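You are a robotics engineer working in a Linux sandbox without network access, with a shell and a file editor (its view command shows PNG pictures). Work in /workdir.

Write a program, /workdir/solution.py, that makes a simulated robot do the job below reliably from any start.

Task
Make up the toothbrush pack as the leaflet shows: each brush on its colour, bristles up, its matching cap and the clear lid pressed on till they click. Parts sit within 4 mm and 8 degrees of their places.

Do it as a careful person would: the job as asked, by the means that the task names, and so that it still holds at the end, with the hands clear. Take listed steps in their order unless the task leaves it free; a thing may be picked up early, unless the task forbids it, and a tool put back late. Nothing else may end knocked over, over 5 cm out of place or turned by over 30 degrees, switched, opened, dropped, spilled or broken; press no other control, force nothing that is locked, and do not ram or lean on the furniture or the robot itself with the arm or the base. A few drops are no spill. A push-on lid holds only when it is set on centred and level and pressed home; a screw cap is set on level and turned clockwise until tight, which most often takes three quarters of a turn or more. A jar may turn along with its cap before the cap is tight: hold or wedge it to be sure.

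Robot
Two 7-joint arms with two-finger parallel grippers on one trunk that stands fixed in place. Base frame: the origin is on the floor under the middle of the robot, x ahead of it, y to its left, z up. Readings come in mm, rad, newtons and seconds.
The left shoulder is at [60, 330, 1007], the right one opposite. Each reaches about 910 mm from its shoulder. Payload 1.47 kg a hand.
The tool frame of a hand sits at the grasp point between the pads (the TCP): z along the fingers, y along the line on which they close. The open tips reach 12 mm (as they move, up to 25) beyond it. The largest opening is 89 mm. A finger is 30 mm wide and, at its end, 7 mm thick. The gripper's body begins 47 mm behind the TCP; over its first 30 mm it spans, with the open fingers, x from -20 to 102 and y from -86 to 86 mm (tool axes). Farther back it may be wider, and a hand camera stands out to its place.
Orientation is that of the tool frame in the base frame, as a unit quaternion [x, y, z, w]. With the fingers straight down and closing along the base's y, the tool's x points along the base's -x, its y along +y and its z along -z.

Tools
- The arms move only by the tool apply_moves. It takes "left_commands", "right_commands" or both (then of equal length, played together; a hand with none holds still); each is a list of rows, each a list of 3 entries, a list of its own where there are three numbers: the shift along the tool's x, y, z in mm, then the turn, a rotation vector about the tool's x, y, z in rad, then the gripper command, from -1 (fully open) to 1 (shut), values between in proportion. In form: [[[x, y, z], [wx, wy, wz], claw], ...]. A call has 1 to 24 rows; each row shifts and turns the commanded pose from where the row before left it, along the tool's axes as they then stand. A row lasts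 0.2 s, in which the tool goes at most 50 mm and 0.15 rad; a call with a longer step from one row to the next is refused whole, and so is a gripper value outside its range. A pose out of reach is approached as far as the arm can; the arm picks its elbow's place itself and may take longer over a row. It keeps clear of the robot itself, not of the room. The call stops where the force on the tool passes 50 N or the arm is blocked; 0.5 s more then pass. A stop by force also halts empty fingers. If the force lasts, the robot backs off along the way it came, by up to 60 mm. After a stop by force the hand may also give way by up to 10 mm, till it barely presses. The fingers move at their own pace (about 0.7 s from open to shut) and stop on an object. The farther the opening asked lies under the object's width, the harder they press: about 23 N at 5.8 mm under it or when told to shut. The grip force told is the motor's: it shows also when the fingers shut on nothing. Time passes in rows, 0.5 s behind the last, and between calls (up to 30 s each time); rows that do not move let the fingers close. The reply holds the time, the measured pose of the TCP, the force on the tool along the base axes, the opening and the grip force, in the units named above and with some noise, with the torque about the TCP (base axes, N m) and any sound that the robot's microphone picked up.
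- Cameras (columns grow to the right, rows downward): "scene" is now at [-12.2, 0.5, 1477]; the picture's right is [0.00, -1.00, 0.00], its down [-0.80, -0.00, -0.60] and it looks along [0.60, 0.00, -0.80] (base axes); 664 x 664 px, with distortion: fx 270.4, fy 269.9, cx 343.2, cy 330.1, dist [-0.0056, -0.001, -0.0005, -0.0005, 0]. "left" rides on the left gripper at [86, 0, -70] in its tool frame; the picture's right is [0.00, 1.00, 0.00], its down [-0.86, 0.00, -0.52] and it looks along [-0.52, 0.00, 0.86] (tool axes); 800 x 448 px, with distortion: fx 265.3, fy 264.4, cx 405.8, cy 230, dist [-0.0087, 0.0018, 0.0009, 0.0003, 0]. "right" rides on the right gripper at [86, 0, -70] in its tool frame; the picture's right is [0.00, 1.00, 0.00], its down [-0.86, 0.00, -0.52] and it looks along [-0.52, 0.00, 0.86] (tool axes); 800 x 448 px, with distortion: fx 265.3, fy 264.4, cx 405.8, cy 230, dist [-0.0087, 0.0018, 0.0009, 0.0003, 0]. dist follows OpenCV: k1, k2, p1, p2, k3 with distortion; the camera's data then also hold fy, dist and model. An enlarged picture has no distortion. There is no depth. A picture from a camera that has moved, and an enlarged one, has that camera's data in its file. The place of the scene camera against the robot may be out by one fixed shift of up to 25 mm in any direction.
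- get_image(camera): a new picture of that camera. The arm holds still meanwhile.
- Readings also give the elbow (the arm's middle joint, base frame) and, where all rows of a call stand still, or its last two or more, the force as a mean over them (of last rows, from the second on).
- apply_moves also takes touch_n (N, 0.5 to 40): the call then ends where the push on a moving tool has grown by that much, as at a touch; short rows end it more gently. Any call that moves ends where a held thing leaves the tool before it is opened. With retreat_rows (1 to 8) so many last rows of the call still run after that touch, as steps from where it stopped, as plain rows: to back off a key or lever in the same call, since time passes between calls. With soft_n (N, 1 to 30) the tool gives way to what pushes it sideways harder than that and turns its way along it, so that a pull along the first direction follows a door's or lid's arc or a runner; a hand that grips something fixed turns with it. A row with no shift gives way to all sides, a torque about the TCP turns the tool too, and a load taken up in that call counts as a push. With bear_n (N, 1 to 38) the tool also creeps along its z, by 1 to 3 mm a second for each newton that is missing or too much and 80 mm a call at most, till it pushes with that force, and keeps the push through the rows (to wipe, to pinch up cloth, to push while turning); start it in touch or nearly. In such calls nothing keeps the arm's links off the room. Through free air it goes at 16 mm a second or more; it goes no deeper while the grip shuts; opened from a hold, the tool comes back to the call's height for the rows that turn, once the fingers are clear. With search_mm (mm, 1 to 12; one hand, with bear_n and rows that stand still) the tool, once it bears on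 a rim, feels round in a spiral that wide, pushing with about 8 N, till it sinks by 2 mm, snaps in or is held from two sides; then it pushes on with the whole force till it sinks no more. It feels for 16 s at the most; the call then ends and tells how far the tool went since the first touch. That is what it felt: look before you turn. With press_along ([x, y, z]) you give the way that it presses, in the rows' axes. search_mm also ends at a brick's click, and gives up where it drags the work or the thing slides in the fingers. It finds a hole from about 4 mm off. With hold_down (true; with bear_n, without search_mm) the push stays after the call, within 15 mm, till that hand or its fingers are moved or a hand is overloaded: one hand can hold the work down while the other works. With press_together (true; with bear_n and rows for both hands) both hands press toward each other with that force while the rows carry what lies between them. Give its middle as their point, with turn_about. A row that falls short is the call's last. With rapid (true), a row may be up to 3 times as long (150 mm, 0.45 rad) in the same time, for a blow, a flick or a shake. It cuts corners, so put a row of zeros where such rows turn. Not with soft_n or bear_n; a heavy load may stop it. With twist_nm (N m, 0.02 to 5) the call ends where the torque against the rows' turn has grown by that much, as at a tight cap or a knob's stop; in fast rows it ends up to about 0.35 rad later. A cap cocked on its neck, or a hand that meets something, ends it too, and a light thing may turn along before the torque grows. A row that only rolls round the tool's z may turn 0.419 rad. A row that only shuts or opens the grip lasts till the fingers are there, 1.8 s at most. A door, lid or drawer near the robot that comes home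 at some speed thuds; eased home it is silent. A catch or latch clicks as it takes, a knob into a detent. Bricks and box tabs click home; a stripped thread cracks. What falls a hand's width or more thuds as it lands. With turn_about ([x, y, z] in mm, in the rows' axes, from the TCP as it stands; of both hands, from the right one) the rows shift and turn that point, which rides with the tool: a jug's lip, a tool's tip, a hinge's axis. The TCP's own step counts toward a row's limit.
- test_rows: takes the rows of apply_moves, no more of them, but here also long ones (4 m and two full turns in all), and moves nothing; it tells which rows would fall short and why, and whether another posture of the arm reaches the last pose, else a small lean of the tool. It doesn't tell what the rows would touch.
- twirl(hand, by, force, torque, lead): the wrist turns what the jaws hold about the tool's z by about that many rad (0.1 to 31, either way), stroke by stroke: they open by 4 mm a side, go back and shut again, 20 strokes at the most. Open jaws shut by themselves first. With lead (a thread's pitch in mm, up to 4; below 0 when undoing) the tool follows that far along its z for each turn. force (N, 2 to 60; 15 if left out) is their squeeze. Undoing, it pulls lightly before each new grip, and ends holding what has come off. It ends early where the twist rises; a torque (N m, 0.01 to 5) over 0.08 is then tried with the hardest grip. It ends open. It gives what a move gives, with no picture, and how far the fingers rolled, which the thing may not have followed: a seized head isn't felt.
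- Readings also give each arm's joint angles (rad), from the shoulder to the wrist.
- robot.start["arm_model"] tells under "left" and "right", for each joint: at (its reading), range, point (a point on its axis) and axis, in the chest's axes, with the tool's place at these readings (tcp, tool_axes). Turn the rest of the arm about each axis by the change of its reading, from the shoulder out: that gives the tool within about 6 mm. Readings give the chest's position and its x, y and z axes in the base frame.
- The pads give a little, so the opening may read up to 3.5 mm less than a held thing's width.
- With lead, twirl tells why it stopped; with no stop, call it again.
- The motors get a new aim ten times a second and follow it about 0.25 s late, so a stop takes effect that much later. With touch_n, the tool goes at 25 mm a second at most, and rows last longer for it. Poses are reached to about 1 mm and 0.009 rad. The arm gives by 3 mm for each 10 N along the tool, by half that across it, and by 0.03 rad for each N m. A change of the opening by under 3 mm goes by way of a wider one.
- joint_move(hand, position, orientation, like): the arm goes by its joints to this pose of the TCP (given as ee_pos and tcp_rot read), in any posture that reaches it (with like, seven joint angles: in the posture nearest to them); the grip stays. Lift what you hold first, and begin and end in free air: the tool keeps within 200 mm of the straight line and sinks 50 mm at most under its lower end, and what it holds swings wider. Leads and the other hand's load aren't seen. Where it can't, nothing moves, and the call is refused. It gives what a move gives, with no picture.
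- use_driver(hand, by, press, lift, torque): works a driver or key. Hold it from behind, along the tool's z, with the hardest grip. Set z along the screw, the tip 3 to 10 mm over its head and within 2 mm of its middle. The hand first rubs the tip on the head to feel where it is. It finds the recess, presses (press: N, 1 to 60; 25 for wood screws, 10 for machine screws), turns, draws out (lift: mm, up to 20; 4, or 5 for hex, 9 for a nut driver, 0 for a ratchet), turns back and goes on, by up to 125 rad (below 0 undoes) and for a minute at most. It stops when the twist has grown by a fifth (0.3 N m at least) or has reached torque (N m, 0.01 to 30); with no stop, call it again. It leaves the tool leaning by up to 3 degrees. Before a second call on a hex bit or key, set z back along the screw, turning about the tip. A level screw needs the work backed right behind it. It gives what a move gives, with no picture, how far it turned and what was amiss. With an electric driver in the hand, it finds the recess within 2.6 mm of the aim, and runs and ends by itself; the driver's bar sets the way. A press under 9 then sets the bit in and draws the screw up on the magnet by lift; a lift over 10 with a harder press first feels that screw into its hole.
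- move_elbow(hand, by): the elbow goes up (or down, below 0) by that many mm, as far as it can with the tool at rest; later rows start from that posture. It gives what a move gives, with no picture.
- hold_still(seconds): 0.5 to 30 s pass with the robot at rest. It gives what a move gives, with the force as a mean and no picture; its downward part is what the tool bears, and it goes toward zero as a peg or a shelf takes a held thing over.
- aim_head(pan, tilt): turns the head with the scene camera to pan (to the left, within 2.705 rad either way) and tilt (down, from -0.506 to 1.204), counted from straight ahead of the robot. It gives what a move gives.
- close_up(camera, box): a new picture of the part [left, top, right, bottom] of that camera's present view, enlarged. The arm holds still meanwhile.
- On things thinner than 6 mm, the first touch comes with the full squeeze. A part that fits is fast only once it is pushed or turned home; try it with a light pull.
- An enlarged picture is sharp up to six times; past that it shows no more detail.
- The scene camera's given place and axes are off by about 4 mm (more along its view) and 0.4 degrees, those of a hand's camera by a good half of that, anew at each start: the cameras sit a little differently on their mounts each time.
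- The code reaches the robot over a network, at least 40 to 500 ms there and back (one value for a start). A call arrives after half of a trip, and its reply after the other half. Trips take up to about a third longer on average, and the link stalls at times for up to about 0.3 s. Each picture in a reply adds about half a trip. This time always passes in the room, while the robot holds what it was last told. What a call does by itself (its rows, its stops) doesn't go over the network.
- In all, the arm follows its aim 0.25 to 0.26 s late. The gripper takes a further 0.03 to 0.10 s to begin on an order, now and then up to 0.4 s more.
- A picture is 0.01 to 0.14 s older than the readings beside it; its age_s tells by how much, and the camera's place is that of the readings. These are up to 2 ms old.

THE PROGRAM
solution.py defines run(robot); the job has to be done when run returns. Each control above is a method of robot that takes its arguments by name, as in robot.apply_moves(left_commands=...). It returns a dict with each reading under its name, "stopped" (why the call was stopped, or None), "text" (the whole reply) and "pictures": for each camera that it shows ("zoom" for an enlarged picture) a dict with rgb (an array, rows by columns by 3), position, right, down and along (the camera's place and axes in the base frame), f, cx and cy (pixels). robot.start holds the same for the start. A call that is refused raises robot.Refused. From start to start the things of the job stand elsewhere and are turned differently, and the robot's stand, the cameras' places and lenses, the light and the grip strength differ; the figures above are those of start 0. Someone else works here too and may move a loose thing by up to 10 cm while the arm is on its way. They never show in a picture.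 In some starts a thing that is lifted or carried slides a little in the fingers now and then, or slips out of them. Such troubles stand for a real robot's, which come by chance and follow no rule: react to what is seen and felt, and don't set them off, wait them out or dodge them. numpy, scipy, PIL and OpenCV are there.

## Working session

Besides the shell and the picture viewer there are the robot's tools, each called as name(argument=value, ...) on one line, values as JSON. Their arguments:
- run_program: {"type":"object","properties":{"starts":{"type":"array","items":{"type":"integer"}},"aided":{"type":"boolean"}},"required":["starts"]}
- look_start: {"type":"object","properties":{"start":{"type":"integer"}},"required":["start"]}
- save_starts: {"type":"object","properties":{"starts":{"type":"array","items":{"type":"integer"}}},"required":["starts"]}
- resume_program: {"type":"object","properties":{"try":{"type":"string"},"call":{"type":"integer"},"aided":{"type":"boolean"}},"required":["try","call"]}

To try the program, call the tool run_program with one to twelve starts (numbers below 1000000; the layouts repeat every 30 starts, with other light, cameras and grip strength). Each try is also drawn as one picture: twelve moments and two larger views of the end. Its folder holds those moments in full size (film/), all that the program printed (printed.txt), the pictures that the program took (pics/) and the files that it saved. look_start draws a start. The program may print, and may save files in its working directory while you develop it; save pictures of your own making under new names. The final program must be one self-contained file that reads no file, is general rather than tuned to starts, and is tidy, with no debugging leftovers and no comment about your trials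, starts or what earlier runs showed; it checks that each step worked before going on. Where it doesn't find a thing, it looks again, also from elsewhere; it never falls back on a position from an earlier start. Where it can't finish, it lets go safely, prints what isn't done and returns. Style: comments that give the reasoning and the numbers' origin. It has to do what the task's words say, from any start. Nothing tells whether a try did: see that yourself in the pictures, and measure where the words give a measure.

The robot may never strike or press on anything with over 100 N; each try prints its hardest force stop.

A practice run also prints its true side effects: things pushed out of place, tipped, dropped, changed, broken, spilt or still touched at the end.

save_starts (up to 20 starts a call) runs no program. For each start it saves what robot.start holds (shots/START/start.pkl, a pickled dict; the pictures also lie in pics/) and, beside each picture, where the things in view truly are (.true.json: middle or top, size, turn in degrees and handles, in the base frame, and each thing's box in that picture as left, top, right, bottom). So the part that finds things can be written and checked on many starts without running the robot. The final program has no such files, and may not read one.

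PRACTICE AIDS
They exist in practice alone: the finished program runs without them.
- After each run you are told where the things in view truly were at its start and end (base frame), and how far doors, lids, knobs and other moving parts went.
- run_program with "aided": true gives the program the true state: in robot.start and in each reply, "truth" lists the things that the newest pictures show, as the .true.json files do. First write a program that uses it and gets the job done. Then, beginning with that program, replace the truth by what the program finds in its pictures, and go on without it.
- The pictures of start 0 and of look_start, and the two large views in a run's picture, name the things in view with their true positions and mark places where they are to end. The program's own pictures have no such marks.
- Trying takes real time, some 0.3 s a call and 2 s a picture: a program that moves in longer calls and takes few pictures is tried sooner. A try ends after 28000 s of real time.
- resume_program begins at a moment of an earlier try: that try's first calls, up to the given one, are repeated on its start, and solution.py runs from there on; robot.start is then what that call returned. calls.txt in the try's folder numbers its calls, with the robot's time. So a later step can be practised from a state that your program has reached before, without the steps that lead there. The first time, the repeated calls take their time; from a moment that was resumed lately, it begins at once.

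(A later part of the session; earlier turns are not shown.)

```bash
cd /workdir && wc -l dev/*.py && cat dev/build.sh && cat dev/a_geo.py dev/b_view.py
```

```text
    76 dev/a_geo.py
    67 dev/b_view.py
   344 dev/c_model.py
    29 dev/col.py
   197 dev/d_hand.py
    17 dev/dbg.py
    66 dev/e1.py
    82 dev/e2.py
    11 dev/e3.py
   436 dev/f_job.py
    93 dev/hooks.py
    63 dev/kin.py
    27 dev/ld.py
    51 dev/lib0.py
    46 dev/m1.py
     9 dev/m10.py
    57 dev/m2.py
    57 dev/m2b.py
     9 dev/m3.py
    16 dev/m4.py
    12 dev/m5.py
    17 dev/m6.py
    18 dev/m7.py
    26 dev/m8.py
    15 dev/m9.py
    11 dev/mont.py
  1156 dev/t.py
    10 dev/t1.py
    40 dev/tools.py
  3058 total
#!/bin/bash
# build.sh [final | folder call]
cd /workdir; cat dev/a_geo.py dev/b_view.py dev/c_model.py dev/d_hand.py dev/f_job.py > solution.py
if [ "$1" != final ]; then cat dev/hooks.py >> solution.py; if [ -n "$2" ]; then echo "RESUME = ('$1', $2)"; else echo "RESUME = None"; fi >> solution.py; fi
python3 -m pyflakes solution.py 2>/dev/null | head; python3 -c "import solution" && wc -l solution.py
from itertools import product, takewhile

import cv2
import numpy as np
from scipy.ndimage import map_coordinates, uniform_filter1d
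from scipy.spatial.transform import Rotation

# ---------------------------------------------------------------- geometry (mm, rad)

X, Y, Z = np.eye(3)


def turn(vector):
    return Rotation.from_rotvec(vector).as_matrix()


def turn_vector(matrix):
    return Rotation.from_matrix(matrix).as_rotvec()


def wrap(angle):
    return (angle + np.pi) % (2 * np.pi) - np.pi


def unit(vectors):
    return vectors / np.maximum(np.linalg.norm(vectors, axis=-1, keepdims=True), 1e-9)


class Pose:
    """A rigid frame. `a @ b` chains two frames, `a(points)` carries points out of frame a."""

    def __init__(self, p=(0, 0, 0), R=None):
        self.p = np.array(p, float)
        self.R = np.eye(3) if R is None else np.array(R, float)

    @staticmethod
    def flat(p, yaw):
        return Pose(p, turn(yaw * Z))

    def __matmul__(self, other):
        return Pose(self(other.p), self.R @ other.R)

    def __call__(self, points):
        return np.asarray(points, float) @ self.R.T + self.p

    def inv(self):
        return Pose(-self.p @ self.R, self.R.T)

    def shifted(self, shift):
        """Moved along the outer frame's axes."""
        return Pose(self.p + shift, self.R)

    def nudged(self, six):
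        """Shifted along and turned about its own axes."""
        return self @ Pose(six[:3], turn(six[3:]))

    def six(self):
        return np.r_[self.p, turn_vector(self.R)]

    def distance(self, other):
        """(mm, rad) between two frames."""
        six = (self.inv() @ other).six()
        return np.linalg.norm(six[:3]), np.linalg.norm(six[3:])

    @property
    def yaw(self):
        return np.arctan2(self.R[1, 0], self.R[0, 0])


def grid(xs, ys, zs):
    return np.stack(np.meshgrid(xs, ys, zs, indexing="ij"), -1).reshape(-1, 3).astype(float)


def corners(half_sizes):
    return grid(*[(-h, h) for h in half_sizes])


# ---------------------------------------------------------------- pictures

TABLE = 740.0   # a table's usual height: aims the first looks, until a touch has measured it

# Middle hue and its half range in degrees, and the least saturation. Wood has a hue near
# orange but stays under a saturation of 0.62; the trays are bluish but stay under 0.35.
COLOURS = {"orange": (21, 14, 0.68), "green": (132, 32, 0.40),
           "pink": (338, 26, 0.27), "blue": (222, 16, 0.50)}


class View:
    """A picture with its camera. `mount` corrects how the camera sits on the hand; `blocks` are
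    the corners of convex bodies, the gripper's parts, that hide what lies behind them."""

    def __init__(self, picture, mount=None, blocks=()):
        self.rgb = np.ascontiguousarray(picture["rgb"])
        axes = np.array([picture["right"], picture["down"], picture["along"]], float).T
        self.told = Pose(picture["position"], Rotation.from_matrix(axes).as_matrix())
        self.camera = self.told if mount is None else self.told.nudged(mount)
        self.f = np.array([picture["f"], picture.get("fy") or picture["f"]], float)
        self.centre = np.array([picture["cx"], picture["cy"]], float)
        self.size = np.array(self.rgb.shape[1::-1])
        self.smooth = cv2.GaussianBlur(self.rgb.astype(np.float32), (0, 0), 0.7)
        self.hue, self.sat, self.val = cv2.split(cv2.cvtColor(self.smooth, cv2.COLOR_RGB2HSV))
        self.blocks = blocks
        self.masks = {}

    def project(self, points, camera=None):
        """Pixels of base-frame points. Lens distortion is left out: enlarged pictures have
        none, and in whole ones, used for coarse finding alone, it is under 3 px."""
        local = (camera or self.camera).inv()(points)
        return local[..., :2] / np.maximum(local[..., 2:], 1.0) * self.f + self.centre

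    def shows(self, pixels, margin=1):
        return ((pixels >= margin) & (pixels <= self.size - 1 - margin)).all(-1)

    def mask(self, name):
        """1 where the picture has that colour, else 0."""
        if name not in self.masks:
            hue, sat, val = self.hue, self.sat, self.val
            if name in COLOURS:
                middle, spread, least = COLOURS[name]
                mask = (abs((hue - middle + 180) % 360 - 180) < spread) & (sat > least) & (sat * val > 14)
            elif name == "vivid":
                mask = sum(self.mask(colour) for colour in COLOURS) > 0
            elif name == "pale":        # the base's cream, a brush's white ribs and bristles
                mask = (sat < 0.45) & (val > 0.38 * np.percentile(val[::4, ::4], 98)) & (self.mask("vivid") == 0)
            elif name == "clear":       # the lid's handle: brighter than round it, and under 36 mm wide
                width = int(36 * self.f[0] / (self.camera.p[2] - TABLE - 50)) | 1
                around = cv2.morphologyEx(val, cv2.MORPH_OPEN, cv2.getStructuringElement(cv2.MORPH_ELLIPSE, (width, width)))
                mask = (val > 1.11 * around) & (sat < 0.35)
            else:                       # "finger"
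                mask = np.zeros(val.shape, np.uint8)
                for block in self.blocks:
                    cv2.fillConvexPoly(mask, cv2.convexHull(self.project(block).clip(-9999, 9999).astype(np.int32)), 1)
            self.masks[name] = mask.astype(np.float32)
        return self.masks[name]

    @staticmethod
    def sample(image, pixels):
        return map_coordinates(image, [pixels[..., 1], pixels[..., 0]], order=1, mode="nearest")

    def at(self, image, points):
        """An image's values at base-frame points, and which of these are in sight."""
        pixels = self.project(points)
        return self.sample(image, pixels), self.shows(pixels) & (self.sample(self.mask("finger"), pixels) < 0.5)
```

```bash
cd /workdir && cat dev/c_model.py
```

```text
# ---------------------------------------------------------------- the parts
# All sizes were measured on enlarged hand-camera pictures. Each shape tells, in its own frame:
#   anchor, stencil  for finding it in a wide view: a point on a colour, and groups of points
#                    that have (1) or have not (0) a colour;
#   edges(eye)       for measuring it: groups of (points, outward directions, tangents, the colour
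#                    inside, the colour outside or None for any other);
#   marks            white patterns on it, as (middle, pattern).

CELL = 0.2                                        # the size of a pattern's cells


def pattern(middles, half, margin):
    """White boxes of that half size at these middles, as (their common middle, picture)."""
    middle = middles.mean(0)
    xs, ys = (CELL * np.arange(-n, n + 1) for n in ((np.ptp(middles, axis=0)[:2] / 2 + half + margin) / CELL).astype(int))
    cells = grid(xs, ys, [0])[:, None, :2] + (middle - middles)[:, :2]
    white = (abs(cells) < half).all(-1).any(-1).reshape(len(xs), len(ys))
    return middle, cv2.GaussianBlur(white.astype(np.float32), (0, 0), 1.5)


def rectangle(middle, half, corner, spacing, inside, outside):
    """The edge groups of a level rectangle, without its rounded corners."""
    groups = []
    for outward in (X, Y, -X, -Y):
        along = np.cross(Z, outward)
        out, length = half[:2] @ abs(outward[:2]), half[:2] @ abs(along[:2]) - corner
        points = middle + out * outward + np.outer(np.linspace(-length, length, max(6, int(2 * length / spacing))), along)
        groups.append((points, np.tile(outward, (len(points), 1)), np.tile(along, (len(points), 1)), inside, outside))
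    return groups


def box_stencil(colour, half, gap):
    """That colour inside a rectangle and not `gap` mm outside any of its sides."""
    xs, ys = (np.linspace(3 - h, h - 3, n) for h, n in zip(half, (7, 3)))
    outside = [grid(xs, [side * (half[1] + gap)], [0]) for side in (-1, 1)]
    outside += [grid([side * (half[0] + gap)], ys, [0]) for side in (-1, 1)]
    return [(colour, grid(xs, ys, [0]), 1)] + [(colour, points, 0) for points in outside]


class Base:
    """The pack's base. Origin: the middle of its printed floor; x runs toward the brush heads."""
    HALF = np.array([107.0, 73.0, 0.0])
    FLOOR = 4.0                                   # the printed floor over the table
    RIM = 5.5                                     # the rim's top over the floor
    SEAT = 9.3                                    # the clips carry a brush this high over the floor
    BARE_X = (-33.0, 38.0)                        # a finger fits between and before the rows of clips
    LANES = {"blue": -46.5, "pink": -15.5, "green": 15.5, "orange": 46.5}     # y, as on the leaflet
    PATCH_X, PATCH_HALF = 67.3, np.array([30.75, 12.5])
    name, height, marks = "base", FLOOR, []

    def __init__(self):
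        self.extent = corners(self.HALF + [12, 12, 0])
        self.anchor = "green", np.array([self.PATCH_X - 20, self.LANES["green"], 0])
        # Bristles may hide a patch's far half.
        self.stencil = [(colour, grid((42, 49, 56), y + np.array([-8, 0, 8]), [0]), 1) for colour, y in self.LANES.items()]
        self.stencil += [("vivid", grid((42, 66, 92), [y], [0]), 0) for y in (-66, 66)]
        self.stencil += [("vivid", grid([31], (-56, -37, -25, -6, 6, 25, 37, 56), [0]), 0),
                         ("vivid", grid([92], (-56, -37, -25, -6, 6, 25, 37, 56), [0]), 1)]

    def edges(self, eye):
        groups = rectangle([0, 0, self.RIM - 0.5], self.HALF, 14, 4.0, "lighter", None)
        # Where the rim's outer wall shows, its top edge is not the outline.
        groups = [group for group in groups if group[1][0] @ (eye - group[0][0]) < 0]
        for colour, y in self.LANES.items():
            groups += rectangle([self.PATCH_X, y, 0], self.PATCH_HALF, 6, 3.0, colour, "pale")
        return groups


class Brush:
    """Origin: halfway along it, in the middle of the handle; x toward the head, z the bristles' way."""
    HALF = np.array([92.5, 6.0, 5.0])
    # x, half width, half height and the height of the middle of its cross sections
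    SECTIONS = np.array([[-92.5, 3.0, 2.6, 0], [-88.5, 5.4, 4.6, 0], [-72, 5.9, 5.0, 0], [16, 6.0, 5.0, 0],
                         [42, 3.1, 2.8, 0], [57, 3.0, 2.6, 0], [66, 5.5, 2.5, -1.5], [87, 5.5, 2.5, -1.5],
                         [92.5, 3.2, 2.0, -1.5]])
    # Seven white ribs on the bristles' side of the handle, and the tips of the white tufts.
    RIBS = pattern(grid(1.5 + 3.85 * np.arange(-3, 4), [0], [5.0]), np.array([0.8, 3.6]), np.array([5.0, 1.2]))
    TUFTS = pattern(grid(np.delete(np.linspace(68, 89, 8), (3, 4)), (-3.1, 0, 3.1), [11.0]), np.array([1.2, 1.2]), 1.5)
    height, marks = 20.0, [RIBS, TUFTS]

    def __init__(self, colour):
        self.colour, self.name = colour, f"{colour} brush"
        self.extent = corners((108, 25, 10))
        self.anchor = colour, -45 * X
        self.stencil = [(colour, grid(np.linspace(-86, -16, 11), (-2, 2), [0]), 1),
                        (colour, grid(np.linspace(18, 60, 8), [0], [0]), 1),
                        (colour, grid(np.linspace(-85, 15, 8), (-12, 12), [0]), 0),
                        (colour, grid((-100, -106), (-3, 0, 3), [0]), 0),
                        (colour, grid(np.linspace(38, 58, 5), (-6, 6), [0]), 0)]

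    def rings(self, xs):
        angle = np.linspace(0, 2 * np.pi, 48, endpoint=False)
        # The sections are rounded rectangles: superellipses of the third power.
        c, s = (np.sign(v) * abs(v) ** (2 / 3) for v in (np.cos(angle), np.sin(angle)))
        w, h, m = (np.interp(xs, self.SECTIONS[:, 0], column)[:, None] for column in self.SECTIONS.T[1:])
        return np.stack([xs[:, None] + 0 * c, w * c, m + h * s], -1)

    def edges(self, eye):
        xs = np.arange(-91.0, 65, 2.0)            # farther on the bristles hide the outline
        rays = self.rings(xs) - eye
        across = unit(np.cross(X, -eye))
        bearing = (rays @ across) / (rays @ unit(-eye * (Y + Z)))
        groups = []
        for side in (-1, 1):
            line = self.rings(xs)[np.arange(len(xs)), (side * bearing).argmax(1)]
            groups.append((line, np.tile(side * across, (len(xs), 1)), np.gradient(line, axis=0), self.colour, None))
        tail = self.rings(-self.HALF[:1])[0]
        rays = tail - eye
        last = tail[(rays[:, 0] / (rays @ unit(-eye * (Y + Z)))).argmin()]
        tail = last - (last @ across) * across + np.outer(np.linspace(-1, 1, 5), across)
        groups.append((tail, np.tile(-X, (5, 1)), np.tile(across, (5, 1)), self.colour, None))
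        return groups


class Cap:
    """A box with edges rounded by 2 mm, about its middle. x runs from its open mouth to its
    closed end, as it sits on a brush; z is its 20 mm side."""
    HALF = np.array([18.0, 8.0, 10.0])
    height, marks = 14.0, []

    def __init__(self, colour):
        self.colour, self.name = colour, f"{colour} cap"
        self.extent = corners(self.HALF + 16)
        self.anchor = colour, np.zeros(3)
        self.stencil = box_stencil(colour, self.HALF, 9)          # a slanted view shows its sides too
        ball = unit(grid(*[np.linspace(0, 1, 4)] * 3)[1:])
        self.cloud = np.vstack([(self.HALF - 2 + 2 * ball) * sign for sign in corners((1, 1, 1))])

    def edges(self, eye):
        ahead = unit(-eye)
        u = unit(np.cross(ahead, np.eye(3)[abs(ahead).argmin()]))
        rays = self.cloud - eye
        flat = np.c_[rays @ u, rays @ np.cross(ahead, u)] / (rays @ ahead)[:, None]
        outline = self.cloud[cv2.convexHull(1000 * flat.astype(np.float32), returnPoints=False)[:, 0]]
        groups = []
        for a, b in zip(outline, np.roll(outline, -1, 0)):
            count = int(np.linalg.norm(b - a))
            if count >= 6:                        # the straight sides alone
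                points = a + np.outer((np.arange(count) + 0.5) / count, b - a)
                outward = unit(np.cross(b - a, a - eye))
                outward *= np.sign(outward @ a)
                groups.append((points, np.tile(outward, (count, 1)), np.tile(b - a, (count, 1)), self.colour, None))
        return groups


class Handle:
    """The bar on the lid, the one part of it that shows well. Origin: the middle of its top."""
    HALF = np.array([35.0, 11.0, 0.0])
    TOP = 50.0                                    # over the lid's lower edge
    name, height, marks = "lid", TOP, []

    def __init__(self):
        self.extent = corners(self.HALF + [16, 16, 0])
        self.anchor = "clear", np.zeros(3)
        self.stencil = box_stencil("clear", self.HALF, 7)
        self.stencil.append(("clear", grid(np.linspace(-60, 60, 7), (-34, -26, 26, 34), [0]), 0))

    def edges(self, eye):
        # Its top looks lighter up to the middle of the rounded edges.
        return rectangle(-1.5 * Z, self.HALF - 0.7, 4, 1.2, "lighter", None)


# ---------------------------------------------------------------- finding and measuring

LIKE = 0.5      # a white pattern that is there matches by 0.65 or more, a bare place by under 0.3
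FAR = 870.0     # the hands work up to this x; the leaflet, with its pictures of the parts, stands beyond


def spot(shape, views, table):
    """Looks for the shape, lying level, all over the table. Gives up to three (rough pose, score), the best first."""
    xs, ys = np.arange(360, FAR + 110, 2.0), np.arange(-660, 660, 2.0)
    cells = grid(xs, ys, [table + shape.height])
    layers = {}
    for name in {group[0] for group in shape.stencil}:
        values, seen = np.transpose([view.at(view.mask(name), cells) for view in views], (1, 0, 2))
        # What no picture shows counts half.
        layers[name] = (((values * seen).sum(0) + 0.005) / (seen.sum(0) + 0.01)).reshape(len(xs), len(ys))
    anchors = cells[(layers[shape.anchor[0]].ravel() > 0.7) & (cells[:, 0] < FAR)]
    finds = []
    for yaw in np.radians(np.arange(0, 360, 3)):
        R, places, scores = turn(yaw * Z), anchors, np.ones(len(anchors))
        for name, points, wanted in shape.stencil:
            at = places[:, None] + (points - shape.anchor[1]) @ R.T
            i, j = (np.clip(np.rint((at[..., k] - axis[0]) / 2).astype(int), 0, len(axis) - 1) for k, axis in enumerate((xs, ys)))
            scores = scores * (1 - abs(layers[name][i, j] - wanted)).mean(1)
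            places, scores = places[scores > 0.35], scores[scores > 0.35]     # true finds score over 0.5
        finds.append(np.c_[places - R @ shape.anchor[1], np.full(len(scores), yaw), scores])
    finds, poses = np.vstack(finds), []
    while len(finds) and len(poses) < 3:
        best = finds[finds[:, 4].argmax()]
        off = np.c_[finds[:, :3] - best[:3], wrap(finds[:, 3] - best[3])]
        near = np.linalg.norm(off[:, :3], axis=1) < 25
        mean = best[:4] + off[near & (abs(off[:, 3]) < 0.8) & (finds[:, 4] > 0.9 * best[4])].mean(0)
        poses.append((Pose.flat(mean[:3], mean[3]), best[4]))
        finds = finds[~near]
    return poses


def between_trays(views, x, near_y, table):
    """The y halfway between the two trays, about that x. They are bluer than wood and cream."""
    ys = np.arange(0, 420, 2.0)
    edges = []
    for view, sign in zip(views, (1, -1)):
        red, _, blue = np.moveaxis(view.smooth, -1, 0)
        cells = grid(np.arange(x - 60, x + 140, 4.0), sign * ys, [table + 10])
        warmth, seen = view.at((red - blue) / (red + blue + 8), cells)
        seen &= view.at(cv2.dilate(view.mask("vivid"), np.ones((7, 7))), cells)[0] == 0
        # Each camera has its own colour cast, so the limit lies between its own extremes.
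        cool, warm = np.percentile(warmth[seen], (15, 90))
        share = (seen & (warmth < 0.7 * cool + 0.3 * warm)).reshape(-1, len(ys)).mean(0)
        tray = uniform_filter1d(share, 5) > 0.2
        edges.append(sign * ys[(tray & (ys > sign * near_y + 75)).argmax()])
    return np.mean(edges)


def find_mark(view, pose, mark, reach):
    """Looks for a white pattern up to `reach` mm from where the pose has it. Gives its pixel
    and how like the pattern the picture is there (1 at most; 0 if it is out of sight)."""
    middle, picture = mark
    pad = int(reach / CELL) + 3
    xs, ys = (CELL * np.arange(-(n // 2 + pad), n // 2 + pad + 1) for n in picture.shape)
    white, seen = view.at(view.smooth.min(-1), pose(middle + grid(xs, ys, [0])))
    if seen.reshape(len(xs), -1)[pad:-pad, pad:-pad].mean() < 0.8:
        return None, 0.0
    likeness = cv2.matchTemplate(white.reshape(len(xs), -1), picture, cv2.TM_CCOEFF_NORMED)
    i, j = np.unravel_index(likeness.argmax(), likeness.shape)
    return view.project(pose(middle + CELL * np.array([i - pad, j - pad, 0]))), likeness[i, j]


def find_edges(view, pose, shape, reach):
    """Looks up to `reach` mm to both sides of the shape's outline for its edges in the picture.
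    Gives the shape's points, the pixels found, the edges' normals and how many points were in sight."""
    found, in_sight = [], 0
    for points, outward, tangents, inside, outside in shape.edges(pose.inv()(view.camera.p)):
        pixels = view.project(pose(points))
        along = unit(view.project(pose(points + 0.2 * unit(tangents))) - pixels)
        normals = np.c_[-along[:, 1], along[:, 0]]
        step = ((view.project(pose(points + 0.2 * outward)) - pixels) * normals).sum(1)
        normals *= np.sign(step)[:, None]
        px_per_mm = np.median(abs(step)) / 0.2
        side = int(np.clip(px_per_mm, 2, 8))      # each side of an edge is judged over about 1 mm
        half = int(np.ceil(reach * px_per_mm)) + side + 3
        offsets = np.arange(-half, half + 1.0)
        lines = pixels[:, None] + offsets[None, :, None] * normals[:, None]
        fingers = view.sample(view.mask("finger"), lines)
        seen = view.shows(pixels, side + 3) & (fingers[:, half - side:half + side + 1].mean(1) < 0.4)
        in_sight += seen.sum()

        def beside(profile, way):
            return np.roll(uniform_filter1d(profile, side, axis=1, mode="nearest"), -way * (side // 2 + 1), 1)

        colours = np.stack([view.sample(view.smooth[..., c], lines) for c in range(3)], -1)
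        if inside == "lighter":                   # a faint edge: a step down by a tenth in brightness
            colours = uniform_filter1d(colours, 5, axis=0, mode="nearest")
            light = np.log(colours.sum(-1) + 1)
            score = np.tanh((beside(light, -1) - beside(light, 1)) / 0.08) * (1 - beside(fingers, 1))
        else:
            own = view.sample(view.mask(inside), lines)
            other = view.sample(view.mask(outside), lines) if outside else (1 - own) * (1 - fingers)
            score = beside(own, -1) * beside(other, 1)
        score *= view.shows(lines, side + 2)
        score[:, :side + 2] = score[:, -side - 2:] = 0
        best = (score * (1 - 0.3 * abs(offsets) / half)).argmax(1)
        rows = np.arange(len(points))
        good = seen & (score[rows, best] > 0.55)
        # The masks' border shifts with shading; the steepest change of colour next to it doesn't.
        slope = np.linalg.norm(np.gradient(colours, axis=1), axis=-1)
        peak = (slope * (abs(offsets - offsets[best][:, None]) <= 3)).argmax(1)
        weight = np.maximum(slope - 0.5 * slope[rows, peak][:, None], 0) * (abs(offsets - offsets[peak][:, None]) <= 3)
        at = (weight * offsets).sum(1) / np.maximum(weight.sum(1), 1e-9)
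        found.append(np.c_[points, pixels + at[:, None] * normals, normals][good])
    for mark in shape.marks:                      # a mark counts as eight edge points each way
        pixel, likeness = find_mark(view, pose, mark, reach + 0.5)
        if likeness > LIKE:
            found += [np.tile(np.r_[mark[0], pixel, normal], (8, 1)) for normal in np.eye(2)]
            in_sight += 16
    found = np.vstack(found)
    return found[:, :3], found[:, 3:5], found[:, 5:], in_sight


def edge_misses(view, pose, edges, camera=None):
    """How far, in mm across the line of sight, the shape's points lie from the edges found."""
    points, pixels, normals, _ = edges
    camera = camera or view.camera
    placed = pose(points)
    depth = (placed - camera.p) @ camera.R[:, 2]
    return ((view.project(placed, camera) - pixels) * normals).sum(1) * depth / view.f[0]


def robust_solve(misses, values, spreads, tolerance, rounds=3):
    """Gauss-Newton on misses(values), with a prior of these spreads about zero. Misses of
    more than the tolerance count less and less (Cauchy weights)."""
    spreads = np.asarray(spreads, float)
    for _ in range(rounds):
        now = misses(values)
        slopes = np.stack([(misses(values + 1e-4 * e) - now) / 1e-4 for e in np.eye(len(values))], 1)
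        weights = 1 / (tolerance ** 2 + now ** 2) / 4     # neighbouring points err alike
        values = values - np.linalg.solve(slopes.T @ (slopes * weights[:, None]) + np.diag(spreads ** -2),
                                          slopes.T @ (weights * now) + values / spreads ** 2)
    return values


def fit(shape, guess, views, spreads, reach=4.0):
    """Fits the shape's pose to the views. `spreads` tell how unsure the guess is along and about
    its own axes. Gives the pose and the share of the outline in sight that lies on edges."""
    six = np.zeros(6)
    while True:
        edges = [find_edges(view, guess.nudged(six), shape, reach) for view in views]
        if min(len(e[0]) for e in edges) < 12:
            return guess, 0.0

        def misses(values):
            pose = guess.nudged(values)
            return np.concatenate([edge_misses(view, pose, e) for view, e in zip(views, edges)])

        six = robust_solve(misses, six, spreads, max(0.15, reach / 4))
        if reach < 0.7:
            return guess.nudged(six), (abs(misses(six)) < 0.5).sum() / sum(e[3] for e in edges)
        reach *= 0.6


def calibrate(base, guess, views):
    """Finds how a hand's camera really sits, from views of the resting base out of several
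    directions. Gives the mount's correction, the base's pose and each view's middle miss in mm."""
    # The mount is told to about 2 mm and 0.22 degrees; the base lies level, at the height that was
    # felt; each reading of the camera's place has a noise of its own of about 0.1 mm.
    spreads = [2, 2, 3] + [0.004] * 3 + [10, 10, 0.1, 0.001, 0.001, 0.1] + [0.12] * 3 * len(views)
    values = np.zeros(len(spreads))

    def cameras(values):
        return [view.told.nudged(values[:6]).shifted(noise) for view, noise in zip(views, values[12:].reshape(-1, 3))]

    def each(values):
        pose = guess.nudged(values[6:12])
        return [edge_misses(view, pose, e, camera) for view, e, camera in zip(views, edges, cameras(values))]

    # Each view is first fitted by itself, so that its edges are the right ones.
    edges = [find_edges(view, fit(base, guess, [view], [6, 6, 6, 0.01, 0.01, 0.05], 8)[0], base, 0.8) for view in views]
    for tolerance in (2, 0.5, 0.15):
        values = robust_solve(lambda v: np.concatenate(each(v)), values, spreads, tolerance)
    values[12:] = 0
    errors = [np.median(abs(m)) if len(m) > 40 else np.inf for m in each(values)]
    return values[:6], guess.nudged(values[6:12]), errors
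```

```bash
cd /workdir && cat dev/d_hand.py dev/hooks.py
```

```text
# ---------------------------------------------------------------- the hands

OPEN = 89.0                        # the largest opening
TIP = 24.5                         # the finger tips beyond the TCP at the small openings used here
FINGER_HALF = 15.0                 # half a finger's width
CAMERA = np.array([86.0, 0, -70])  # the hand camera in the tool frame
SIGHT = np.array([-0.52, 0, 0.86])  # the way it looks
LOOK_DOWN = 0.245                  # the pitch at which the picture's clear part looks straight down
PARK = np.array([430.0, 380.0, 950.0])
# From the arm model: the wrist joint lies 247 mm behind the TCP and 76 mm off the tool's axis,
# and 649 mm from the shoulder when the arm is straight.
WRIST_BACK, WRIST_OFF, STRAIGHT = 247.0, 76.0, 649.0


class Trouble(Exception):
    """A step did not go as planned; the caller looks again and retries."""


class OutOfReach(Trouble):
    pass


def fingers_down(point, heading=0.0, pitch=0.0, roll=0.0):
    """The tool with the middle of its finger tips at the point and its camera's side toward the
    heading. A pitch above 0 leans the wrist away from that side, a roll leans it sideways."""
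    R = turn(heading * Z) @ turn(roll * X) @ np.diag([1.0, -1, -1]) @ turn(pitch * Y)
    return Pose(point - TIP * R[:, 2], R)


def heading_of(tool):
    return np.arctan2(tool.R[0, 1], -tool.R[1, 1])


def squared(held):
    """A part's pose in the tool frame once the pads have centred it and squared it up."""
    across = held.R[:, 1]
    R = turn(np.cross(across, np.sign(across[1]) * Y))
    return Pose((TIP * Z + R @ (held.p - TIP * Z)) * (X + Z), R @ held.R)


def gripper_blocks(gap):
    """The gripper as boxes in the tool frame: each finger's tip, shank and link, and the body."""
    tip, y = 25 - 13 * (gap / OPEN) ** 2, gap / 2
    boxes = [grid((-15.5, 15.5), (y, y + 7.5), (tip, tip - 40)), grid((-15.5, 15.5), (y + 2, y + 15), (tip - 17, tip - 45)),
             np.vstack([grid((-19, 19), (y + 3, y + 21), [tip - 38]), grid((-19, 19), (y, y + 23), [tip - 50]),
                        grid((-19, 19), (10, 52), [-47])])]
    return [box * [1, side, 1] for box in boxes for side in (-1, 1)] + [grid((-38, 38), (-50, 50), (-47, -80))]


class Hand:
    def __init__(self, robot, side):
        self.robot, self.side = robot, side
        self.sign = 1 if side == "left" else -1
        chest = Pose(robot.start["chest position"], np.transpose(robot.start["chest axes"]))
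        self.shoulder = chest(robot.start["arm_model"][side]["point"][0])
        self.mount = None              # the correction of the camera's place
        self.overview = None           # its latest wide picture of the table
        self.source = None             # the tool's pose that would put back what it holds
        self.parked = False
        self.clicks = 0
        self.read(robot.start)
        self.opening = self.gap
        self.skew = np.eye(3)          # the commanded orientation is skew @ the measured one

    def read(self, reply):
        def get(name):
            return reply[f"{self.side}_{name}"]
        self.pose = Pose(get("ee_pos"), Rotation.from_quat(get("tcp_rot")).as_matrix())
        self.gap = get("finger_gap")
        self.clicks += any(line.startswith("heard") and ("snap" in line or "click" in line)
                           for line in reply["text"].splitlines())
        return reply

    @property
    def tips(self):
        return self.pose(TIP * Z)

    def stretch(self, tool):
        """How far the wrist joint is from the shoulder with the tool there."""
        local = tool.R.T @ (tool.p - self.shoulder) - WRIST_BACK * Z
        return np.hypot(np.hypot(local[0], local[1]) - WRIST_OFF, local[2])

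    def twist(self, tool):
        """About where the last joint stands with the tool there: 0 with the camera on the side
        away from the shoulder. It can't pass +-3.05."""
        local = tool.R.T @ (tool.p - self.shoulder) - WRIST_BACK * Z
        return np.arctan2(local[1], local[0])

    def reaches(self, tool):
        return self.stretch(tool) < STRAIGHT - 12 and abs(self.twist(tool)) < 2.8

    def leaning(self, tool, about, least=0.0):
        """The tool leaned back toward the shoulder, about that point, till the arm reaches it."""
        axis = np.cross(-Z, unit((about - self.shoulder) * (X + Y)))
        for angle in np.arange(least, 0.7, 0.02):
            R = turn(angle * axis)
            leaned = Pose(about + R @ (tool.p - about), R @ tool.R)
            if self.reaches(leaned):
                return leaned
        raise OutOfReach(f"the {self.side} hand can't reach {about.round()}")

    def can_face(self, point, heading):
        return abs(self.twist(fingers_down(point, heading))) < 2.6

    def send(self, poses, **options):
        """One row for each pose, counted from where the tool really is, so that each call makes
        up for the last one's error. Gives why the rows were stopped, or None."""
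        self.parked, aim, why = False, self.pose, None
        claw = float(np.clip(1 - 2 * self.opening / OPEN, -1, 1))
        while poses and not why:
            rows = []
            for pose in poses[:24]:
                rows.append([((pose.p - aim.p) @ self.skew @ aim.R).tolist(), turn_vector(aim.R.T @ pose.R).tolist(), claw])
                aim = pose
            poses = poses[24:]
            reply = self.read(self.robot.apply_moves(**{f"{self.side}_commands": rows}, **options))
            why = reply["stopped"] or ("out of reach" if "out of reach" in reply["text"] else None)
        if aim.distance(self.pose)[1] < 0.03:
            self.skew = self.skew @ aim.R @ self.pose.R.T
        return why

    def path(self, start, goal, step, pivot=TIP * Z):
        """Poses that take the pivot along a straight line, by at most `step` mm a row, easing in
        and out. The tool turns the way round that keeps the last joint off its stop."""
        swing = wrap(heading_of(goal) - heading_of(start))
        swing += 2 * np.pi * np.round((self.twist(goal) - self.twist(start) - swing) / (2 * np.pi))
        rest = turn_vector((turn(swing * Z) @ start.R).T @ goal.R)
        a, b = start(pivot), goal(pivot)
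        angle = abs(swing) + np.linalg.norm(rest)
        length = np.linalg.norm(b - a) + angle * np.linalg.norm(pivot)
        count = int(np.ceil(1.3 * max(length / step, angle / min(0.14, step / 100), 0.1)))
        poses = []
        for t in np.arange(1, count + 1) / count:
            t -= 0.28 * np.sin(2 * np.pi * t) / (2 * np.pi)
            R = turn(t * swing * Z) @ start.R @ turn(t * rest)
            poses.append(Pose(a + t * (b - a) - R @ pivot, R))
        return poses

    def move(self, *goals, step=45.0):
        """Through free air. Two more rows let the lagging arm come to rest."""
        poses = [self.pose]
        for goal in goals:
            poses += self.path(poses[-1], goal, step)
        why = self.send(poses[1:] + [goal] * 2)
        if why:
            raise Trouble(f"the {self.side} hand was stopped: {why}")

    def travel(self, goal, height, step=45.0):
        """Up, across and down, with the finger tips no lower than that height on the way across."""
        def raised(tool):
            return tool.shifted(Z * max(0.0, height - tool(TIP * Z)[2]))
        self.move(raised(self.pose), raised(goal), goal, step=step)

    def touch(self, goal, force=2.0, step=2.5):
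        """Slowly toward the goal, till the push grows by that force. Gives how many mm it fell short."""
        way = unit(goal.p - self.pose.p)
        self.send(self.path(self.pose, goal, step), touch_n=force)
        return (goal.p - self.pose.p) @ way

    def open_to(self, opening):
        self.opening = opening
        self.send([self.pose])

    def park(self, height=None):
        """Out of the other hand's way, in the plain posture with the elbow up. From a place near
        the table it goes by way of that height."""
        point, heading = PARK * [1, self.sign, 1], heading_of(self.pose)
        goal = fingers_down(point, heading if height and self.can_face(point, heading) else -self.sign * np.pi / 2)
        if height:
            self.travel(goal, height)
        away = goal.p - self.shoulder
        like = [-self.sign * np.arctan2(away[1], away[0]), 0.3, 0, 1.8, 0, 1.2, self.sign * self.twist(goal)]
        self.read(self.robot.joint_move(hand=self.side, position=goal.p.tolist(), like=[float(q) for q in like],
                                        orientation=Rotation.from_matrix(goal.R).as_quat().tolist()))
        self.skew, self.parked = goal.R @ self.pose.R.T, True

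    def viewpoint(self, target, distance, heading, pitch=LOOK_DOWN, lean=0.0):
        """The tool pose that has the target in the camera's clear part, above the fingers."""
        R = fingers_down(np.zeros(3), heading if self.can_face(target, heading) else heading + np.pi, pitch).R
        return self.leaning(Pose(target - R @ (CAMERA + distance * turn(0.3 * Y) @ SIGHT), R), target, lean)

    def look(self, points=None):
        """A picture from this hand: whole, or enlarged round the points."""
        blocks = [self.pose(block) for block in gripper_blocks(self.gap)]
        if points is None:
            return View(self.robot.get_image(camera=self.side)["pictures"][self.side], self.mount, blocks)
        lens = self.robot.start["pictures"][self.side]
        size = np.array(lens["rgb"].shape[1::-1], float)
        local = (self.pose.inv()(points) - CAMERA) @ np.c_[Y, np.cross(SIGHT, Y), SIGHT]
        pixels = np.clip(local[:, :2] / np.maximum(local[:, 2:], 1) * lens["f"] + [lens["cx"], lens["cy"]], 0, size)
        # The box has the picture's own shape; past six times there is no more detail.
        half = size / 2 * np.clip((np.ptp(pixels, axis=0) / size).max(), 1 / 6, 1)
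        middle = np.clip((pixels.min(0) + pixels.max(0)) / 2, half, size - half)
        box = np.round(np.r_[middle - half, middle + half]).astype(int).tolist()
        return View(self.robot.close_up(camera=self.side, box=box)["pictures"]["zoom"], self.mount, blocks)



# ======== development hooks
import pickle, time, sys
np.set_printoptions(precision=2, suppress=True, linewidth=200)
_S = dict(n=0, calls=0, job=None, truth={})
def six(p): return p.six() * [1, 1, 1, 57.3, 57.3, 57.3]
def _caller(k=2):
    f = sys._getframe(k); names = []
    while f and len(names) < 1:
        if f.f_code.co_name not in ('view_from', 'stereo', 'w', '<listcomp>', 'travel', 'move', 'touch', 'send', 'track_base'): names.append(f.f_code.co_name)
        f = f.f_back
    return names[0]
_look = Hand.look
def look(self, points=None):
    v = _look(self, points); _S['n'] += 1; v.n = _S['n']
    name = f"{_S['n']:03d}_{self.side[0]}_{_caller()}"
    pickle.dump(dict(jpg=cv2.imencode('.jpg', v.rgb[..., ::-1], [1, 97, cv2.IMWRITE_JPEG_SAMPLING_FACTOR, cv2.IMWRITE_JPEG_SAMPLING_FACTOR_444])[1], told=(v.told.p, v.told.R), cam=(v.camera.p, v.camera.R), f=v.f, c=v.centre, blocks=v.blocks, tool=(self.pose.p, self.pose.R), truth=_S.get('last'), fits=[]), open(name + '.pkl', 'wb'))
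    v.file = name + '.pkl'
    return v
Hand.look = look
_fit = fit
def fit(shape, guess, views, spreads, reach=4.0):
    p, s = _fit(shape, guess, views, spreads, reach); c = _caller()
    if c != 'calibrate':
        d = pickle.load(open(views[-1].file, 'rb')); d['fits'].append((shape.name, guess.p, guess.R, p.p, p.R, list(spreads), reach)); pickle.dump(d, open(views[-1].file, 'wb'))
        if s > 0 or c != 'inspect':
            mk = [round(float(find_mark(views[-1], p, m, 2)[1]), 2) for m in shape.marks]
            print(f'  fit {c} {shape.name} v{views[-1].n} s={s:.2f} d={six(guess.inv() @ p)} at {p.p} {np.degrees(p.yaw):.1f}', mk or '')
    return p, s
_cal = calibrate
def calibrate(*a):
    m, b, e = _cal(*a); print('  cal', m * [1, 1, 1, 57.3, 57.3, 57.3], b.p, round(np.degrees(b.yaw), 2), np.array(e)); return m, b, e
_spot = spot
def spot(shape, views, table):
    r = _spot(shape, views, table); print('  spot', shape.name, [f'v{v.n}' for v in views], [(p.p[:2].round().tolist(), round(np.degrees(p.yaw)), round(float(s), 2)) for p, s in r[:2]]); return r
_touch = Hand.touch
def touch(self, goal, force=2.0, step=2.5):
    s = _touch(self, goal, force, step); print(f'  touch {_caller()} c{_S["calls"]} short={s:.1f} err={six(goal.inv() @ self.pose)} gap={self.gap} F={_S["F"][self.side]}'); return s
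Hand.touch = touch
_move = Hand.move
def move(self, *goals, step=45.0):
    _move(self, *goals, step=step); e = six(goals[-1].inv() @ self.pose)
    if step <= 5 or np.linalg.norm(e[:3]) > 2.5: print(f'  move {_caller()} c{_S["calls"]} err={e}')
Hand.move = move
def _wrap(name):
    f = getattr(Job, name)
    def w(self, *a):
        print(f'== {name} {[x for x in a if isinstance(x, str)]} c{_S["calls"]} t={_S.get("clock")}')
        return f(self, *a)
    setattr(Job, name, w)
for _n in ('first_look', 'slide_base', 'feel_floor', 'calibrate_camera', 'lay_brush', 'fit_cap', 'fit_lid', 'press_lid', 'put_back'): _wrap(_n)
_adv = Job.advance
def advance(self):
    st = {k: v for k, v in self.__dict__.items() if k not in ('left', 'right', 'hands', 'pack_view')}
    enc = lambda v: ('P', v.p, v.R) if isinstance(v, Pose) else {k: enc(x) for k, x in v.items()} if isinstance(v, dict) else v
    pickle.dump(dict(job=enc(st), hands=[dict(mount=h.mount, parked=h.parked, opening=h.opening, skew=h.skew) for h in self.hands]), open(f'state{_S["calls"]:04d}.st', 'wb'))
    return _adv(self)
Job.advance = advance
class _Robot:
    def __init__(s, r): s.r, s.start, s.Refused = r, r.start, r.Refused
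    def __getattr__(s, name):
        def call(**k):
            _S['calls'] += 1
            rep = getattr(s.r, name)(**k)
            if 'clock' in rep: _S['clock'] = rep['clock']; _S['F'] = {h: rep[h + '_ft_force'] for h in ('left', 'right')}
            if rep.get('truth'): _S['last'] = rep['truth']
            ex = [l for l in rep['text'].split('\n') if l.startswith('heard') or 'reach' in l or 'short' in l]
            why = rep.get('stopped')
            if ex or (why and "as much as was asked" not in why): print(f'  ! c{_S["calls"]} {name} {"" if why and "as much as was asked" in why else why} {ex}'[:330])
            return rep
        return call
_run = run
def run(robot):
    if RESUME:
        import glob
        folder, call = RESUME
        st = pickle.load(open(f'/workdir/runs/{folder}/state{call:04d}.st', 'rb'))
        s0 = pickle.load(open(f'/workdir/shots/{int(folder.split("start")[1]) % 30}/start.pkl', 'rb'))
        robot.start.update(robot.hold_still(seconds=0.5))
        for k in ('pictures', 'arm_model'): robot.start[k] = s0[k]
        dec = lambda v: Pose(v[1], v[2]) if isinstance(v, tuple) and v[:1] == ('P',) else {k: dec(x) for k, x in v.items()} if isinstance(v, dict) else v
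        init = Job.__init__; _S['calls'] = call + 1
        def again(self, r):
            init(self, r); self.__dict__.update(dec(st['job']))
            for h, d in zip(self.hands, st['hands']):
                h.__dict__.update(d)
                if not h.parked: h.park(self.clear)
            for h in self.hands: self.survey(h, *LOOKOUTS[0]); h.park(self.clear)
        Job.__init__ = again
    t0 = time.time()
    try: _run(_Robot(robot))
    finally: print('calls', _S['calls'], 'pictures', _S['n'], 'clock', _S.get('clock'), 'real', round(time.time() - t0))
```

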